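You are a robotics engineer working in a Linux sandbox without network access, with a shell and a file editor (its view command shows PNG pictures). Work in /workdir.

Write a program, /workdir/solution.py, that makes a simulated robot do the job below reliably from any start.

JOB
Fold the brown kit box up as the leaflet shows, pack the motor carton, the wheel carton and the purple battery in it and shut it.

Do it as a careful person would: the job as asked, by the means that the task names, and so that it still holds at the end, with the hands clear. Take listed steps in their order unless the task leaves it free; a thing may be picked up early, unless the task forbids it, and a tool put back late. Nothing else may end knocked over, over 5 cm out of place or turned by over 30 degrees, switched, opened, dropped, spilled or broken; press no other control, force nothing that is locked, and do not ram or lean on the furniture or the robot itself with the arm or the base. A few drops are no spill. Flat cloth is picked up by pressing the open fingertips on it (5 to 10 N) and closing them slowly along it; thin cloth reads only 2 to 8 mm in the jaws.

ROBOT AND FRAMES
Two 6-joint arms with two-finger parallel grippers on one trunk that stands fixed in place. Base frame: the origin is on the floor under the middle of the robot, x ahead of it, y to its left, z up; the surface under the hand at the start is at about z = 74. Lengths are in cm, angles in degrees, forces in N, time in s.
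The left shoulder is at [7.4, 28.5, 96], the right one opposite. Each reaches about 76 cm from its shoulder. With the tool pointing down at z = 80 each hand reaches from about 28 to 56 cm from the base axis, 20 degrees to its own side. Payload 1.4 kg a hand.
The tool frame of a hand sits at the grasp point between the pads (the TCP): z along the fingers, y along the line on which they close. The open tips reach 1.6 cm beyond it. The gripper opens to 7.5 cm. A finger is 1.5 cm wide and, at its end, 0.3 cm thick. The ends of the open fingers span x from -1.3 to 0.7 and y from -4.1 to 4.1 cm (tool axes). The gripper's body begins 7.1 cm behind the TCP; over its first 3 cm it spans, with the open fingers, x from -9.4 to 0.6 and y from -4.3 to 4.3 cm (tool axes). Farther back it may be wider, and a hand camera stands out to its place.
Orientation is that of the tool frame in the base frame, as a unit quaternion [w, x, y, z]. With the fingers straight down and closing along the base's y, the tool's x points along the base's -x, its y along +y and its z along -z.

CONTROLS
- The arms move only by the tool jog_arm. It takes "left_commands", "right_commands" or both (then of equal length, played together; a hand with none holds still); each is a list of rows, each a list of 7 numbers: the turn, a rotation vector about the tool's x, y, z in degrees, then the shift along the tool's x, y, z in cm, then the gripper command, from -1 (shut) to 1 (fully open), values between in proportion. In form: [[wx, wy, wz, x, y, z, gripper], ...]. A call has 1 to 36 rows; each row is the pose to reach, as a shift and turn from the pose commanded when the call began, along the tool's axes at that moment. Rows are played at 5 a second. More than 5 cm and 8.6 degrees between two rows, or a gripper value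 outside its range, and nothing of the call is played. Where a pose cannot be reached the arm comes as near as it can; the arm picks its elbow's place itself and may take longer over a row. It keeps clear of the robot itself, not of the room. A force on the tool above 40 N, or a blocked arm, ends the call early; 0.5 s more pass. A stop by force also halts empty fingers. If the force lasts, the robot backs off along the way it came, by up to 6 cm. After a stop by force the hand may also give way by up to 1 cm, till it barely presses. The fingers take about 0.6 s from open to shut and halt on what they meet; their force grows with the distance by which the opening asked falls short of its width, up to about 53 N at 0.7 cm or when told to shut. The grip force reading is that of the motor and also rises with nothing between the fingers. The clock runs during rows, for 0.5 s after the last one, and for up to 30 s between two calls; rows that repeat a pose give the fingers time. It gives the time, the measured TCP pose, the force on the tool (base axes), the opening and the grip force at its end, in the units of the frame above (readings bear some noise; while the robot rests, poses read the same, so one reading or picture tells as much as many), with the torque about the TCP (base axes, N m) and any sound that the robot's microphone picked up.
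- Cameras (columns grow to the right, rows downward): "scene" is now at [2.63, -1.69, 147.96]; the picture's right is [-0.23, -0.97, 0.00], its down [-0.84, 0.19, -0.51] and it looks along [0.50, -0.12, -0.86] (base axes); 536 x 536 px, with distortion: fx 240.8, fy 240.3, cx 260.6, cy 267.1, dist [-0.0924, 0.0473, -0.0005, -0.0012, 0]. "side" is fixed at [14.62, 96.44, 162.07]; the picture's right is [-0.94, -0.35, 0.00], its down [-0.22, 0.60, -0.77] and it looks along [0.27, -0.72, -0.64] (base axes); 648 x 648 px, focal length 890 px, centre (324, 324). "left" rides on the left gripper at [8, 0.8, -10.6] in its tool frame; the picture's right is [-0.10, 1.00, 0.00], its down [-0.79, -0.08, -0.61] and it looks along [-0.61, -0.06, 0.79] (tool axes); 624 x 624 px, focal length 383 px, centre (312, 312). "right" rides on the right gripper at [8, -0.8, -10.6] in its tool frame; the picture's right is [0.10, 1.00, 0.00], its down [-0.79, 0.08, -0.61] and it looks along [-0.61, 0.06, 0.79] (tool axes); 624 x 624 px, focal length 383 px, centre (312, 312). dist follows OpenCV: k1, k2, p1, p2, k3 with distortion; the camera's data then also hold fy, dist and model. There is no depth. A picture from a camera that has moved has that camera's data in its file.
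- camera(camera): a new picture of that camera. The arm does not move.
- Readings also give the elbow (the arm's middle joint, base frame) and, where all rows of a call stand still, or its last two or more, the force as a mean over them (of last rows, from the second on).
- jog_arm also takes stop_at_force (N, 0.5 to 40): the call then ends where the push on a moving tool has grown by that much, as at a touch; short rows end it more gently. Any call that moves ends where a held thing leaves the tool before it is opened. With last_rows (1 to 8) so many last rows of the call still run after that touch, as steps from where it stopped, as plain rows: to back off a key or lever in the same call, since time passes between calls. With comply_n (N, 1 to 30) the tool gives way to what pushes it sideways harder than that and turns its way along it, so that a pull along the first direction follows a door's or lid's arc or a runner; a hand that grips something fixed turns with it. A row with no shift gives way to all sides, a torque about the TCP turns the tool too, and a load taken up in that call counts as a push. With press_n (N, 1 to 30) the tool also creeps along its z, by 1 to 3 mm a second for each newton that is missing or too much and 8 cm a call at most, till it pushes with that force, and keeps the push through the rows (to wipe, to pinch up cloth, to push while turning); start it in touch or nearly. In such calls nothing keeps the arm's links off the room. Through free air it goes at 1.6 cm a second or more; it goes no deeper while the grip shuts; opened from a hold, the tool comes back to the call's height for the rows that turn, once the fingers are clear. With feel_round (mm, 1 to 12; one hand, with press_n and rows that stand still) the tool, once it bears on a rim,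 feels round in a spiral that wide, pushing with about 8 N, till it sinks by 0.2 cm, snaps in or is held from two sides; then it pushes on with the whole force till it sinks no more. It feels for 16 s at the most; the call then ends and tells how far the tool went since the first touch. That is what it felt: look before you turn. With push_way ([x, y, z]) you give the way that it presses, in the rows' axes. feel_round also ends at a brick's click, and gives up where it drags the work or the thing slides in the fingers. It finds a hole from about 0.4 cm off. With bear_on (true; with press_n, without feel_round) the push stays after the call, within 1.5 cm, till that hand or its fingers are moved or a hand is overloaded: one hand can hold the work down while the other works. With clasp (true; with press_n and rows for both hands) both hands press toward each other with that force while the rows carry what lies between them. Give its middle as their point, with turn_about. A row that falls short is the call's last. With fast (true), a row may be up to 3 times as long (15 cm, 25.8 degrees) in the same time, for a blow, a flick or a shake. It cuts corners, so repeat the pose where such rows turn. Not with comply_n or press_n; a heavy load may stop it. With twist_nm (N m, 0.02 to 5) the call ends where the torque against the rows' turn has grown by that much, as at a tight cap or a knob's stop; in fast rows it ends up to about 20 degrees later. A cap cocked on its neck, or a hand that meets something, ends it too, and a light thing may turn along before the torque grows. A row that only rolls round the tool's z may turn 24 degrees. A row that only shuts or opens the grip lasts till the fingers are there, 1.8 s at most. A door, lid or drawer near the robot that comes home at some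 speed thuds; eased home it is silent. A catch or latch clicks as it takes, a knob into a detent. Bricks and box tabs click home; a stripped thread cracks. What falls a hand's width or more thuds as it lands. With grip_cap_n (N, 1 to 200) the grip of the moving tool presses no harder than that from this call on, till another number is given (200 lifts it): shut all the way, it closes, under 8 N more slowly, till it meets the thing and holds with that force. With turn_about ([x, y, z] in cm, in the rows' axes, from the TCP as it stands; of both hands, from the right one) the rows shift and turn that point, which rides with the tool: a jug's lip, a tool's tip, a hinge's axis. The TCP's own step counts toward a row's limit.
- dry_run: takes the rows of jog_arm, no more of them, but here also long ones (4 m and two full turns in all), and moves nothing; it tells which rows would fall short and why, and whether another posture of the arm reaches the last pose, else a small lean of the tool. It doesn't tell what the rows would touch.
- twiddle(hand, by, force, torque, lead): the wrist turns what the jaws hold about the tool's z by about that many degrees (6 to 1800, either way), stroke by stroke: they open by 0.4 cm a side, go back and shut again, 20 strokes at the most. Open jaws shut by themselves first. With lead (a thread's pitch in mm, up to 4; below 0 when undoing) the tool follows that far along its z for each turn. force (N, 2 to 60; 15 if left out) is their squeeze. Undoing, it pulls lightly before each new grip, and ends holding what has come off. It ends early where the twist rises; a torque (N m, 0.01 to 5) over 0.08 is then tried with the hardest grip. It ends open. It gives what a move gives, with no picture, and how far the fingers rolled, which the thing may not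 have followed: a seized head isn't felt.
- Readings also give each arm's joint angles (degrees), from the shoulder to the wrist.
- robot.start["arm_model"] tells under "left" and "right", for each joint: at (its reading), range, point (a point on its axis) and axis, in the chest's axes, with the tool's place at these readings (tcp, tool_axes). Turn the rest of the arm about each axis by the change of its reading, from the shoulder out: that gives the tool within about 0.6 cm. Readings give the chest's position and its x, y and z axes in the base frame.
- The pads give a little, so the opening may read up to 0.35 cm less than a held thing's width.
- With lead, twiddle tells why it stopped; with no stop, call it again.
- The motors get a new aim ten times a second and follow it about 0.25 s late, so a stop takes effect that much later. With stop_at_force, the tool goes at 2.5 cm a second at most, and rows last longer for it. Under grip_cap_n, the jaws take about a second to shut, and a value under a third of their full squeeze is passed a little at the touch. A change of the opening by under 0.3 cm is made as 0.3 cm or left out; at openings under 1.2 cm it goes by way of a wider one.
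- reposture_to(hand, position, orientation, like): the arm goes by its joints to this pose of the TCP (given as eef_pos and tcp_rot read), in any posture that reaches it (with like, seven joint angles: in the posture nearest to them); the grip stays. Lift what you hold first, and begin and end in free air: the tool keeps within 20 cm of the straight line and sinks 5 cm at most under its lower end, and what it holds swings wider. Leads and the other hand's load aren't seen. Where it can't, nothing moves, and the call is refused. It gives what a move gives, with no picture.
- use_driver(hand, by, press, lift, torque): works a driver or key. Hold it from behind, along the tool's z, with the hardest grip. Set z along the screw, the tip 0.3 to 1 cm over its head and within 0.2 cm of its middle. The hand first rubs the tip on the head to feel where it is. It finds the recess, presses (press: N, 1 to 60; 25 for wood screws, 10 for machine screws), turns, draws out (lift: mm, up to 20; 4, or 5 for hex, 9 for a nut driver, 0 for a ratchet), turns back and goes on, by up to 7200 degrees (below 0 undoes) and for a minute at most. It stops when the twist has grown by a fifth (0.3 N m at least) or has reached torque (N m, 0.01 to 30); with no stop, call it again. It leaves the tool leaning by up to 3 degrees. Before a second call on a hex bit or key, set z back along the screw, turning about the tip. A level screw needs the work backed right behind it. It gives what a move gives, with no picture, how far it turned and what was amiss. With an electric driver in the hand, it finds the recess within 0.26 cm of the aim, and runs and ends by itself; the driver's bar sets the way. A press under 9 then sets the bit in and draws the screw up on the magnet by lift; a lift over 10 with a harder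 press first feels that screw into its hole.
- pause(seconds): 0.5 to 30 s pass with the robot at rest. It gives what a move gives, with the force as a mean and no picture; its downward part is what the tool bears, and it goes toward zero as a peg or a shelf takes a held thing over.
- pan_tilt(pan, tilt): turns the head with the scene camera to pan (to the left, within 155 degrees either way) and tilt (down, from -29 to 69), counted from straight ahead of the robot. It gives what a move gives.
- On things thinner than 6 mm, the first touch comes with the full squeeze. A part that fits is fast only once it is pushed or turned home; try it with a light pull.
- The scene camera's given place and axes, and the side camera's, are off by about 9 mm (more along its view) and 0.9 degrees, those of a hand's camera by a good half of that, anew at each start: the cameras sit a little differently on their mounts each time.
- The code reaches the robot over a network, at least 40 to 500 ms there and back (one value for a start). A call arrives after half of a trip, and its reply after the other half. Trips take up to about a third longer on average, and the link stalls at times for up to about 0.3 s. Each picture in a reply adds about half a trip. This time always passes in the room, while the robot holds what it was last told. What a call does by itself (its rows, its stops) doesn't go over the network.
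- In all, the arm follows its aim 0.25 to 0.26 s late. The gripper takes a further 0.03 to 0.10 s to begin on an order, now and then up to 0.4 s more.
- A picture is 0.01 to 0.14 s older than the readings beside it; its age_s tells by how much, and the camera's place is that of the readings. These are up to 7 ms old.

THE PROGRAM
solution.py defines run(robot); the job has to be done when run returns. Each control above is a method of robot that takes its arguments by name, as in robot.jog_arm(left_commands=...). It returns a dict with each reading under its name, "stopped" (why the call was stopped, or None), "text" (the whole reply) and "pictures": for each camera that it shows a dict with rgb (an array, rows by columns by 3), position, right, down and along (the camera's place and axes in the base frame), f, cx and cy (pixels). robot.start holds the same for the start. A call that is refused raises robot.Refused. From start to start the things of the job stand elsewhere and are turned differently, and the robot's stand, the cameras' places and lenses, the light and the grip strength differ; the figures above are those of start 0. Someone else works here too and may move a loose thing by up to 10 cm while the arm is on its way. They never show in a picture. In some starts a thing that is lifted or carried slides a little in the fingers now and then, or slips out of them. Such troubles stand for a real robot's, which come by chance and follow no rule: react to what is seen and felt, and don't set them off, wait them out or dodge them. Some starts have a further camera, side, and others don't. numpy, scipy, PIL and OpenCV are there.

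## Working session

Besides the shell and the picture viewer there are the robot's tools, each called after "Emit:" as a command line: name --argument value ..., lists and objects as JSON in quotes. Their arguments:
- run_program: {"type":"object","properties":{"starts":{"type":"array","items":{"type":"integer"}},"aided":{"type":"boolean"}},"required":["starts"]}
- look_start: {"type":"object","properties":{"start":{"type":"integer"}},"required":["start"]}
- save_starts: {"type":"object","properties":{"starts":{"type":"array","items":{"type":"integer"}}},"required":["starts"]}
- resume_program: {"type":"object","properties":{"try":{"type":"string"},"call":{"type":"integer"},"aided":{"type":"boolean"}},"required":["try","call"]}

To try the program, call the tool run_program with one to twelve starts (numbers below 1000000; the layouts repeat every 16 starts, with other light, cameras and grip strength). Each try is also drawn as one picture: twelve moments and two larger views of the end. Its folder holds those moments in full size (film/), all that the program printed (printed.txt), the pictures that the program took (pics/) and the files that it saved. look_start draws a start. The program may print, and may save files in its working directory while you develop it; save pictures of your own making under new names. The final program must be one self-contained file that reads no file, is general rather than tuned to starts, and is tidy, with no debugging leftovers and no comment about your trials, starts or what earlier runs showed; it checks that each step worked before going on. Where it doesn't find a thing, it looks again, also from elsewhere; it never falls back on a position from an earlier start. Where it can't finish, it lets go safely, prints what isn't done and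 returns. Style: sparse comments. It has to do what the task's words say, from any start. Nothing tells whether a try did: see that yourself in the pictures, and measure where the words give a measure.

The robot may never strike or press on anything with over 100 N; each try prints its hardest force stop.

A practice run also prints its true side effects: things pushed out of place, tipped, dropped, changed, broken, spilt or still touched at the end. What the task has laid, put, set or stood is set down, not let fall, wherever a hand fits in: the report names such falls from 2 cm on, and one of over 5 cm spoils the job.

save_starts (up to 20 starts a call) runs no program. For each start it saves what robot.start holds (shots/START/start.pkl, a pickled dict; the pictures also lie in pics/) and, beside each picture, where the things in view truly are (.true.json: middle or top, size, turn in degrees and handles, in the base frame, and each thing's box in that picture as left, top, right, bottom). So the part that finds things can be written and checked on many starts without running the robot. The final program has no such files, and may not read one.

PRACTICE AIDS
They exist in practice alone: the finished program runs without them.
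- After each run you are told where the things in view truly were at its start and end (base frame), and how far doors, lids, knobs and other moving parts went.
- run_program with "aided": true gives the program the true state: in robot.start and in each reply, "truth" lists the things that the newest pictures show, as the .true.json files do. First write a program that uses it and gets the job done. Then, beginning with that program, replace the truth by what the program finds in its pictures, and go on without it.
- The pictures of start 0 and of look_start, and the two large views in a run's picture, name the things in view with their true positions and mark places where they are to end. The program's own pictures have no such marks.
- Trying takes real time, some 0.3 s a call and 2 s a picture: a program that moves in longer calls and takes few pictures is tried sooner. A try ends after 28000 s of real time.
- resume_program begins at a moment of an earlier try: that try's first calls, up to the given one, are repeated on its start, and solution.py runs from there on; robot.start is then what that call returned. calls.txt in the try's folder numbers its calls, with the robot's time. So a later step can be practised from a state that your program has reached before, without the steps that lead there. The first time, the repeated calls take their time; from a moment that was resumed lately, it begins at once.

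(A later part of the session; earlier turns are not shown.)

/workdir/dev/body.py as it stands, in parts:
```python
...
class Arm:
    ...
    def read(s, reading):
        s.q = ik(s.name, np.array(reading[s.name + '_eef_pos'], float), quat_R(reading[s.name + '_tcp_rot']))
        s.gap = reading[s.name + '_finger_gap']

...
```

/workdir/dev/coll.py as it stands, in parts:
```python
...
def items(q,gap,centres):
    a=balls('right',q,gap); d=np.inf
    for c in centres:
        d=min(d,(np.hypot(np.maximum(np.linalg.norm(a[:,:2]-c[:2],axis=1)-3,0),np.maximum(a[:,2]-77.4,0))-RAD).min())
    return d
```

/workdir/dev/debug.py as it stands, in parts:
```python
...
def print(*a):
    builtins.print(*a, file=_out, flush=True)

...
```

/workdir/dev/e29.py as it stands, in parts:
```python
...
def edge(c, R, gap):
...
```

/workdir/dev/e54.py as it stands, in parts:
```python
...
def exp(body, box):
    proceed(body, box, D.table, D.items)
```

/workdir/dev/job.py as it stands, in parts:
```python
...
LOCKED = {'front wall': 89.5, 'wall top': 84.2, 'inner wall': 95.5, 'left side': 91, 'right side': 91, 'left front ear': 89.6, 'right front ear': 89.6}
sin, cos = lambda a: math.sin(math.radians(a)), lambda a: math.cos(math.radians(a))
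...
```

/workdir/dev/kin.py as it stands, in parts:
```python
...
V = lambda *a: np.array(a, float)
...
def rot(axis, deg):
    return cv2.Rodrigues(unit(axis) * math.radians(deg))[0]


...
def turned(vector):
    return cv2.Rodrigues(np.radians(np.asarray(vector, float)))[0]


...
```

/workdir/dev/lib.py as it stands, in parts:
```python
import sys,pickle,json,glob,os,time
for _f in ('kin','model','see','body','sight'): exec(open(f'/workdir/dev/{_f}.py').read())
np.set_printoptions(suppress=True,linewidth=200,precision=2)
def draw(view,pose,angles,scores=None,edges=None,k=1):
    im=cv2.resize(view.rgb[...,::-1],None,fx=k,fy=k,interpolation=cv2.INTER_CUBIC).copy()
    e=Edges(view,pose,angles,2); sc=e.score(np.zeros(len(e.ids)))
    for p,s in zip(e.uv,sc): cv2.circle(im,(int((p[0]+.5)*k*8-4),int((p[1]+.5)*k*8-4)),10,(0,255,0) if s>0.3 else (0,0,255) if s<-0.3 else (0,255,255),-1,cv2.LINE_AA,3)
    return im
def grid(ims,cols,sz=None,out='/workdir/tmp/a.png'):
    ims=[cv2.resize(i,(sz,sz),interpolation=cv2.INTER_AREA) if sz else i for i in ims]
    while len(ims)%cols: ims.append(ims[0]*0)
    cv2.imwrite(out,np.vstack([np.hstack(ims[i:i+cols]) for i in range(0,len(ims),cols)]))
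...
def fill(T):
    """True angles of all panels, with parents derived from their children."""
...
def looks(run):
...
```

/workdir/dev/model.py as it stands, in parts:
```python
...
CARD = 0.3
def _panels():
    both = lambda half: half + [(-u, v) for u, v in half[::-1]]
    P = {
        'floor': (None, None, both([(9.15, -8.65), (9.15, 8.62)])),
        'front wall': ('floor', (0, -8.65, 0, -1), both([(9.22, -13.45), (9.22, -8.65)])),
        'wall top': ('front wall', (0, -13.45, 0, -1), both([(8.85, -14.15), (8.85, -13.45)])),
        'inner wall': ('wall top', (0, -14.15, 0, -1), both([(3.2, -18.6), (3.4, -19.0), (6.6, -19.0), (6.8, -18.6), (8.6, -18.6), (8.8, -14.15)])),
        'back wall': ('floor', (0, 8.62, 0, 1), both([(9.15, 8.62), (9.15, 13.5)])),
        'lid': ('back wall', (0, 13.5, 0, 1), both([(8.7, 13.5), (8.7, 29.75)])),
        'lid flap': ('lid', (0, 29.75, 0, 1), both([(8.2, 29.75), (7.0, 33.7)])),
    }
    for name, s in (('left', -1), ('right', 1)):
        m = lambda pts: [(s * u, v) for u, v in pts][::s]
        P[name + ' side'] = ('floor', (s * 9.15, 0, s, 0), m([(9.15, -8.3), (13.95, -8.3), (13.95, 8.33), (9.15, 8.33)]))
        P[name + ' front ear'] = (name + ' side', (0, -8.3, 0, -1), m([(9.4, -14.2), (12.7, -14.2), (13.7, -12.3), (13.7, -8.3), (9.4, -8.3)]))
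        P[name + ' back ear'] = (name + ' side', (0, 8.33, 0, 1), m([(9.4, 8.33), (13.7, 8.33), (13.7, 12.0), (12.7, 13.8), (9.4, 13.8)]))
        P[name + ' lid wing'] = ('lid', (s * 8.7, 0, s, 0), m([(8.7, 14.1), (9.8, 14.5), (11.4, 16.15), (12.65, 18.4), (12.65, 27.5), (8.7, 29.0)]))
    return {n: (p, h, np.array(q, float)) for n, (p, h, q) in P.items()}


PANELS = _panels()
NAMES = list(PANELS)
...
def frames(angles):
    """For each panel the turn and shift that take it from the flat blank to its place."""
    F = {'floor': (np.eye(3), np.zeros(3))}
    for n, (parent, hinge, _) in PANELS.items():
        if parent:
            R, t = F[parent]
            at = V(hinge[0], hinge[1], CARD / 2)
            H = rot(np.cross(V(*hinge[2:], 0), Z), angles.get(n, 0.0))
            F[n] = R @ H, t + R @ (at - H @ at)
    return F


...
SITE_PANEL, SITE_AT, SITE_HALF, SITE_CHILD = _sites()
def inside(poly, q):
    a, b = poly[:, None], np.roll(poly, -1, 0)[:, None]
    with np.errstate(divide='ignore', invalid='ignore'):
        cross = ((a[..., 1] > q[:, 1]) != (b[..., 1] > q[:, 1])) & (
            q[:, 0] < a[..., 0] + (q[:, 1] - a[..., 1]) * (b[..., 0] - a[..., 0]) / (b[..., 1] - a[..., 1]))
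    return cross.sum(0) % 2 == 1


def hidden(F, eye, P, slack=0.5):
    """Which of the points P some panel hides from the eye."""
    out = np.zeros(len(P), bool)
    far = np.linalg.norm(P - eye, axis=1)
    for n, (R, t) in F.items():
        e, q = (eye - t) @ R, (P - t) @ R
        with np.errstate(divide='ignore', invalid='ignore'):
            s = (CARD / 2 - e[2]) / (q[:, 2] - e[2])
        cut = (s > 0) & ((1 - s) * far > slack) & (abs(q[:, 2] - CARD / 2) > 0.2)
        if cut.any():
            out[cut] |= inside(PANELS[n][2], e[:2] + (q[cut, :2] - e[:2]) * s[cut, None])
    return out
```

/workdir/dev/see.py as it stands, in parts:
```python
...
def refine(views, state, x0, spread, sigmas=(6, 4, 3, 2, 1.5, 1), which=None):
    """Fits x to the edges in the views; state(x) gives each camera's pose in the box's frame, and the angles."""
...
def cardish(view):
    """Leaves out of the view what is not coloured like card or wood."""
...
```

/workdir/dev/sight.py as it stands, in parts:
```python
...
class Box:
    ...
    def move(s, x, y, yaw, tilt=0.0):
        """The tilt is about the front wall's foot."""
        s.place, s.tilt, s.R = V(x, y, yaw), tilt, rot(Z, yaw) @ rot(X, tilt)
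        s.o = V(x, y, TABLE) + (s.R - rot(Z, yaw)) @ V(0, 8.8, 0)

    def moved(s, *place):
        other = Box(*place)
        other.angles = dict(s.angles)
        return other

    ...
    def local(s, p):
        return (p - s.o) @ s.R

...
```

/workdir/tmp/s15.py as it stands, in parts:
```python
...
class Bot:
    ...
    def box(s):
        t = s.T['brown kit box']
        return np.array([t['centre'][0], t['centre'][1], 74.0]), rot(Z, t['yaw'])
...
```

View /workdir/tmp/a.png

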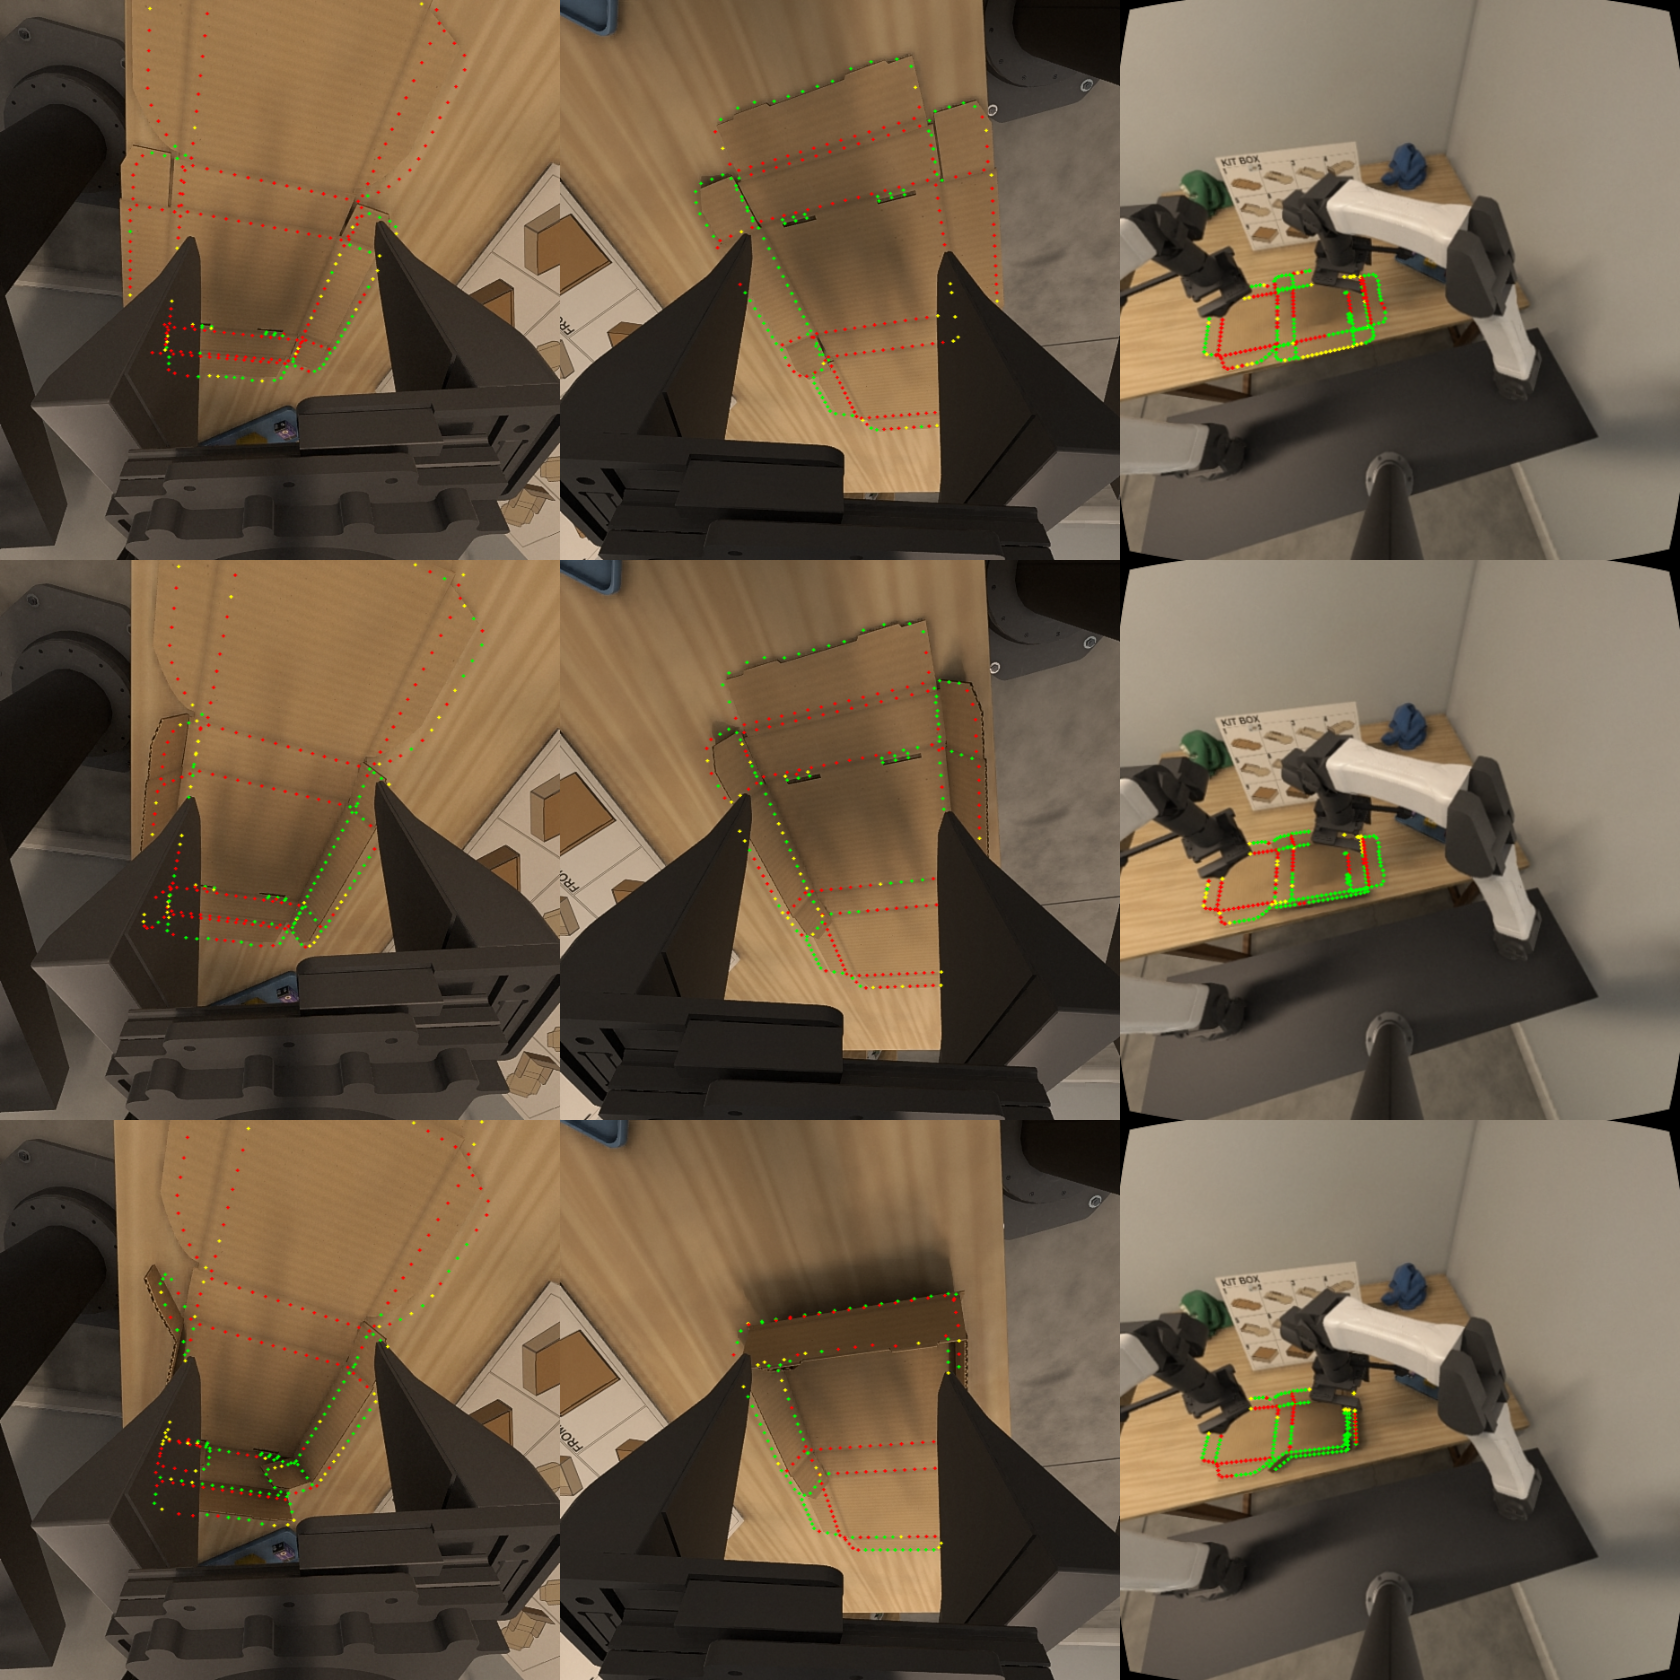

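```bash
cd /workdir; python3 - <<'E'
def sub(f,a,b):
    s=open(f).read(); assert a in s,(f,a); open(f,'w').write(s.replace(a,b))
sub('dev/model.py','''    """For each panel the turn and shift that take it from the flat blank to its place."""
    F = {'floor': (np.eye(3), np.zeros(3))}
    for n, (parent, hinge, _) in PANELS.items():
        if parent:
            R, t = F[parent]
            at = V(hinge[0], hinge[1], CARD / 2)
            H = rot(np.cross(V(*hinge[2:], 0), Z), angles.get(n, 0.0))
            F[n] = R @ H, t + R @ (at - H @ at)
    return F
''','''    """For each panel the turn and shift that take it from the flat blank to its place. Angles may be arrays."""
    F = {'floor': (np.eye(3), np.zeros(3))}
    for n, (parent, hinge, _) in PANELS.items():
        if parent:
            R, t = F[parent]
            u, v, du, dv = hinge
            at, K = V(u, v, CARD / 2), np.array([[0, 0, -du], [0, 0, -dv], [du, dv, 0]])
            a = np.radians(angles.get(n, 0.0))[..., None, None]
            H = np.eye(3) + np.sin(a) * K + (1 - np.cos(a)) * (K @ K)
            F[n] = R @ H, t + (R @ (at - H @ at)[..., None])[..., 0]
    return F
''')
s=open('dev/model.py').read()
s=s[:s.index('def hidden(')]+'''def hidden(F, eye, P, slack=0.5):
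    """Which of the points P some panel hides from the eye."""
    out, far = False, np.linalg.norm(P - eye, axis=-1)
    for n, (R, t) in F.items():
        e, q = np.broadcast_arrays((eye - t)[..., None, :] @ R, (P - t[..., None, :]) @ R)
        with np.errstate(divide='ignore', invalid='ignore'):
            s = (CARD / 2 - e[..., 2]) / (q[..., 2] - e[..., 2])
        cut = (s > 0) & ((1 - s) * far > slack) & (abs(q[..., 2] - CARD / 2) > 0.2)
        if cut.any():
            cut[cut] = inside(PANELS[n][2], e[cut][:, :2] + (q[cut] - e[cut])[:, :2] * s[cut][:, None])
        out = out | cut
    return out
'''
open('dev/model.py','w').write(s)
E
cat > dev/look.py <<'E'


WAYS = 12


def line_maps(view, tolerances):
    """Per tolerance in pixels and per direction, the log odds that an edge of the model belongs at each pixel."""
    g = cv2.GaussianBlur(view.grey, (0, 0), 0.9)
    gx, gy, xx, xy, yy = (cv2.Sobel(g, -1, *d, ksize=3) for d in ((1, 0), (0, 1), (2, 0), (1, 1), (0, 2)))
    free, maps = view.free.astype(np.float32), []
    blur = lambda a, sigma: cv2.blur(cv2.blur(a, (int(1.2 * sigma) * 2 + 1,) * 2), (int(1.2 * sigma) * 2 + 1,) * 2)
    mean = lambda a, sigma: blur(a * free, sigma) / (blur(free, sigma) + 1e-3)
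    u, v = np.mgrid[-9:10, -9:10][::-1]
    for way in np.arange(WAYS) * np.pi / WAYS:
        c, s = math.cos(way), math.sin(way)
        kernel = np.exp(-0.5 * ((u * c + v * s) / view.stroke) ** 2 - 0.5 * ((v * c - u * s) / 0.5) ** 2).astype(np.float32)
        along = lambda a: cv2.filter2D(a, -1, kernel / kernel.sum())
        strength = np.hypot(along(c * gy - s * gx) / 2, np.maximum(along(s * s * xx - 2 * s * c * xy + c * c * yy), 0) * 1.5)
        strength = np.maximum(strength - 0.7 * np.hypot(along(c * gx + s * gy) / 2, 0), 0)
        odds = 1 - 1 / (1 + (strength / TUNE['level']) ** 3)
        usual = mean(odds, 16) + TUNE['floor']
        maps.append([np.log(TUNE['miss'] + mean(odds, t) / usual) * free for t in tolerances])
    return np.array(maps).swapaxes(0, 1)


TUNE = dict(level=0.05, floor=0.08, miss=0.45)


def lookup(view, maps, ends):
    """What the maps give for pieces of edge, from their two ends in the camera's frame."""
    a, b = (q[..., :2] / np.maximum(q[..., 2:], 1) * view.K.diagonal()[:2].astype(q.dtype) for q in ends)
    d, at = b - a, ((a + b) / 2 + view.K[:2, 2] + 0.5).astype(int)
    way = np.round(np.arctan2(d[..., 1], d[..., 0]) * (WAYS / np.pi)).astype(int) % WAYS
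    within = ((at >= 0) & (at < maps.shape[:0:-1])).all(-1)
    at *= within[..., None]
    return maps[way, at[..., 1], at[..., 0]] * within * np.minimum(np.hypot(d[..., 0], d[..., 1]) / 11, 1)


def pieces(angles):
    """The panels' frames, and the middle and half length of each piece of edge."""
    F, middles, halves = frames(angles), [], []
    shape = np.broadcast_shapes(*map(np.shape, angles.values()))
    for k, (R, t) in enumerate(F.values()):
        R = np.broadcast_to(R, shape + (3, 3)).swapaxes(-1, -2)
        middles.append(SITE_AT[SITE_PANEL == k] @ R + t[..., None, :])
        halves.append(SITE_HALF[SITE_PANEL == k] @ R)
    return F, np.concatenate(middles, -2), np.concatenate(halves, -2)


def rate(views, poses, angles, level):
    """How well the views show the box with these angles, which may be arrays of guesses."""
    F, P, half = pieces(angles)
    return sum((lookup(v, v.maps[level], [(P + s * half - p) @ R for s in (-1, 1)]) * ~hidden(F, p, P)).sum(-1) for v, (p, R) in zip(views, poses))


def sweep(views, box, reach, step, turns, level, count=1):
    """The likeliest places of the box around its present one."""
    F, P, half = pieces(box.angles)
    axis = np.arange(-reach, reach + 0.01, step)
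    shifts = np.array(list(itertools.product(axis, axis, [0])))
    fits = np.zeros((len(turns), len(shifts)))
    for view in views:
        shown = np.flatnonzero(~hidden(F, box.local(view.p), P))[::1 + (len(shifts) > 200)]
        for fit, turn in zip(fits, turns):
            b = box.moved(*(box.place + (0, 0, turn)), box.tilt)
            ends = [((P[shown] + s * half[shown]) @ b.R.T + b.o - view.p) @ view.R for s in (-1, 1)]
            fit += lookup(view, view.maps[level], [q.astype(np.float32) + (shifts @ view.R).astype(np.float32)[:, None] for q in ends]).sum(1)
    places = (box.place + shifts + np.reshape(turns, (-1, 1, 1)) * Z).reshape(-1, 3)
    fits, best = fits.ravel(), []
    for _ in range(count):
        best.append(places[fits.argmax()])
        fits[(abs(places - best[-1]) < (2.5, 2.5, 7)).all(1)] = -np.inf
    return best


RANGES = {'side': (0, 126), 'ear': (-60, 126), 'front wall': (0, 91), 'wall top': (0, 91), 'inner wall': (0, 101),
          'back wall': (-36, 91), 'lid': (-6, 97), 'flap': (-20, 121), 'wing': (-10, 121)}
RANGES = {n: next(r for k, r in RANGES.items() if n.endswith(k)) for n in NAMES[1:]}


def seen_from(views, box):
    return [(box.local(v.p), box.R.T @ v.R) for v in views]


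def bend(views, box, expected, level):
    """Tries each crease over its whole range, and chained ones in pairs; an angle that is not expected has to show clearly."""
    poses = seen_from(views, box)
    loose = [n for n in expected]
    pairs = [(a, b) for a, b in (('back wall', 'lid'), ('front wall', 'wall top')) if a in loose and b in loose]
    for names in pairs + [(n,) for n in loose]:
        axes = [np.r_[np.arange(*RANGES[n], 4 if len(names) == 1 else 7), box.angles[n]] for n in names]
        if len(names) == 2:
            axes = [a[np.abs(a[:, None] - expected[n]).min(1) < 43] for a, n in zip(axes, names)]
        guesses = dict(zip(names, (g.ravel() for g in np.meshgrid(*axes))))
        fit = rate(views, poses, {**box.angles, **guesses}, level)
        for n, a in guesses.items():
            fit -= TUNE['doubt'] * np.log1p((np.abs(a[:, None] - expected[n]).min(1) / 8) ** 2)
        box.angles.update({n: a[fit.argmax()] for n, a in guesses.items()})


TUNE.update(doubt=1.0)


def polish(views, box, loose, sigmas):
    """Fits place and angles to the edges, allowing for small errors in the cameras' poses. Returns the scores and those errors."""
    n = 3 + len(loose)

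    def state(x):
        b = box.moved(*x[:3], box.tilt)
        return ([(p + d[:3], R @ turned(d[3:])) for (p, R), d in zip(seen_from(views, b), x[n:].reshape(-1, 6))],
                {**box.angles, **dict(zip(loose, x[3:]))})
    x = np.r_[box.place, [box.angles[k] for k in loose], np.zeros(6 * len(views))]
    spread = np.concatenate([(1, 1, 3), [6] * len(loose), *[np.repeat(v.error, 3) for v in views]])
    x, info, _, scores = refine(views, state, x, spread, sigmas)
    box.move(*x[:3], box.tilt)
    box.angles.update(zip(loose, x[3:]))
    return scores, state(x)[0]


def perceive(views, box, expected):
    for v in views:
        v.maps = line_maps(v, v.tolerances)
    found = []
    for place in sweep(views, box, 12, 1.0, np.arange(-15, 16, 3), 0, 2):
        b = box.moved(*place, box.tilt)
        b.move(*sweep(views, b, 1.5, 0.5, np.arange(-3, 3.1, 1.5), 0)[0], box.tilt)
        bend(views, b, expected, 0)
        b.move(*sweep(views, b, 0.75, 0.25, np.arange(-2, 2.1, 1), 1)[0], box.tilt)
        bend(views, b, expected, 1)
        found.append((rate(views, seen_from(views, b), b.angles, 1), len(found), b))
    b = max(found)[2]
    rough = b.moved(*b.place, b.tilt)
    scores, poses = polish(views, b, list(expected), (4, 3, 2, 1.5, 1))
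    return b, rough, scores, poses, [f[0] for f in found]
E
sed -i "s/for _f in ('kin','model','see','body','sight')/for _f in ('kin','model','see','body','sight','look','job')/" dev/lib.py
cat > tmp/ev.py <<'E'
exec(open('/workdir/dev/lib.py').read())
SHORT={n:''.join(w[0] for w in n.split()).upper() for n in NAMES}; SHORT.update({'lid':'LID','lid flap':'FLAP'})
def prep(k):
    vs=[]
    for c in ('left','right','scene'):
        v=cardish(k['views'][c]); hand=c!='scene'
        v.stroke,v.tolerances,v.error=(4,(6,3),(0.15,0.3)) if hand else (2.5,(2,1),(0.3,0.3)); vs.append(v)
    return vs
def one(K,i,show=None):
    k=K[i]; tb,A=fill(k['truth']); vs=prep(k); box=k['box']
    before=fill(K[i-1]['truth'])[1] if i else {}
    locked=box.angles['inner wall']>85 and A.get('inner wall',90)>85
    expected={n:V(box.angles[n],before.get(n,box.angles[n])) for n in NAMES[1:] if not(locked and n in LOCKED)}
    t=time.time(); b,rough,scores,poses,fs=perceive(vs,box,expected)
    err=' '.join(f'{SHORT[n]} {A[n]:.0f}>{rough.angles[n]:.0f}>{b.angles[n]:.0f}' for n in A if n in expected and abs(A[n]-b.angles[n])>4)
    print(i,k['step'][:18].ljust(18),(b.place-tb.place).round(1),np.round(fs),' '.join(f'{len(s)}/{s.mean():.1f}' for s in scores if len(s)),f'{time.time()-t:.1f}s',err,flush=True)
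    if show is not None: show+= [cv2.resize(draw(v,p,b.angles),(560,560)) for v,p in zip(vs,poses)]
if __name__=='__main__':
    K=[k for k in looks(sys.argv[1]) if k['kind']=='box']; ims=[]
    for i in (map(int,sys.argv[2:]) if sys.argv[2:] else range(len(K))): one(K,i,ims)
    if sys.argv[2:]: grid(ims,3)
E
python3 tmp/ev.py 105_start0
```

```text
0 drag               [-0.6  0.2  1.2] [401. 201.] 269/1.0 250/1.5 240/1.1 4.3s LFE 0>-8>-7
1 drag               [-0.7  0.2  1.5] [404. 336.] 255/1.0 228/1.4 245/1.0 4.4s RLW 0>118>118
2 start far side     [-0.6  0.2  1. ] [389. 258.] 247/0.9 232/1.4 261/1.1 4.3s LFE 0>-4>-9 RLW 0>118>117 LS 0>8>16
3 raise side right   [-0.6  0.2  1.3] [388. 246.] 246/0.9 229/1.5 255/1.1 4.6s LFE 0>-4>-9 LBE 0>-8>-5 LLW 0>6>5 RLW 0>118>117 LS 0>4>14
4 start near side    [-0.7  0.2  2.1] [390. 260.] 226/1.1 224/1.6 265/1.1 4.2s LFE 0>0>6 LLW 0>10>21 RLW 0>118>113
5 drag               [-0.7  0.3  1.4] [392. 233.] 247/1.0 223/1.6 247/1.1 4.2s LFE 0>-4>-4 LBE 0>-8>-6 LLW 0>6>5 LS 0>16>23
6 start near side    [-0.7  0.2  2.1] [392. 239.] 237/1.1 222/1.6 258/1.2 4.3s LLW 0>-6>-8 RLW 0>114>113
7 drag               [-0.7  0.1  1.2] [390. 239.] 255/1.0 225/1.6 250/1.1 4.3s 
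8 start near side    [-0.7  0.2  1.5] [392. 241.] 235/1.2 223/1.6 260/1.2 4.4s LLW 0>-10>-9 RLW 0>114>112
9 drag               [-0.7  0.2  2. ] [393. 239.] 244/0.9 226/1.6 249/1.1 4.4s LBE 0>-4>-6 LS 0>8>16
10 start near side    [-0.7  0.2  1.3] [385. 218.] 241/1.1 241/1.5 258/1.2 4.6s LS 27>36>38
11 raise side left    [-0.5  0.2  1.3] [352. 228.] 254/1.0 243/1.5 227/1.3 4.4s LLW 1>10>18
12 press side right   [-0.7  0.3  1.1] [363. 254.] 249/1.0 240/1.3 239/1.2 4.2s LLW 1>14>28 RLW 0>118>113 LS 56>57>61
13 drag               [-0.6  0.3  1.4] [382. 244.] 255/1.1 240/1.6 227/1.3 4.2s 
14 press side left    [-0.6  0.2  0.8] [353. 230.] 253/1.0 234/1.5 229/1.3 4.3s LS 82>88>93 LFE -19>8>-2 LBE -19>0>-1
15 press side left    [-0.7  0.1  1.1] [348. 341.] 250/0.8 240/1.5 230/1.3 4.2s LS 90>64>64 LFE -37>-24>-22 LBE -37>-24>-12
16 fold front ear lef [-0.6  0.3  1.8] [372. 329.] 254/1.0 232/1.5 225/1.3 4.0s 
17 fold front ear rig [-0.7  0.3  1.4] [339. 332.] 236/1.1 222/1.6 230/1.4 4.3s 
18 start front        [-0.7  0.3  1.1] [337. 196.] 242/1.0 226/1.6 226/1.4 4.3s WT 1>0>-3 LLW 1>6>6
19 roll front         [-0.8  0.5  1.2] [283. 231.] 236/1.2 152/1.6 175/1.6 4.9s FW 52>36>45 WT 49>16>12 IW 1>96>91 LFE 89>96>96
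20 roll front         [-0.7  0.5  1.3] [309. 207.] 247/1.3 165/1.7 183/1.7 5.1s FW 53>49>48 WT 50>44>46 IW 1>12>20 LLW 1>6>6
21 roll front         [-0.7  0.4  1.3] [310. 239.] 239/1.3 176/1.6 187/1.6 4.8s FW 53>49>48 IW 1>12>18 LFE 89>8>5
22 roll front         [-0.7  0.5  1.4] [314. 246.] 239/1.3 175/1.7 187/1.7 4.6s WT 50>42>42 IW 1>20>23 LFE 89>8>5
```

```bash
cd /workdir; python3 tmp/ev.py 105_start0 2 15 21
```

```text
2 start far side     [-0.6  0.2  1. ] [389. 258.] 247/0.9 232/1.4 261/1.1 3.6s LFE 0>-4>-9 RLW 0>118>117 LS 0>8>16
15 press side left    [-0.7  0.1  1.1] [348. 341.] 250/0.8 240/1.5 230/1.3 4.2s LS 90>64>64 LFE -37>-24>-22 LBE -37>-24>-12
21 roll front         [-0.7  0.4  1.3] [310. 239.] 239/1.3 176/1.6 187/1.6 4.7s FW 53>49>48 IW 1>12>18 LFE 89>8>5
```

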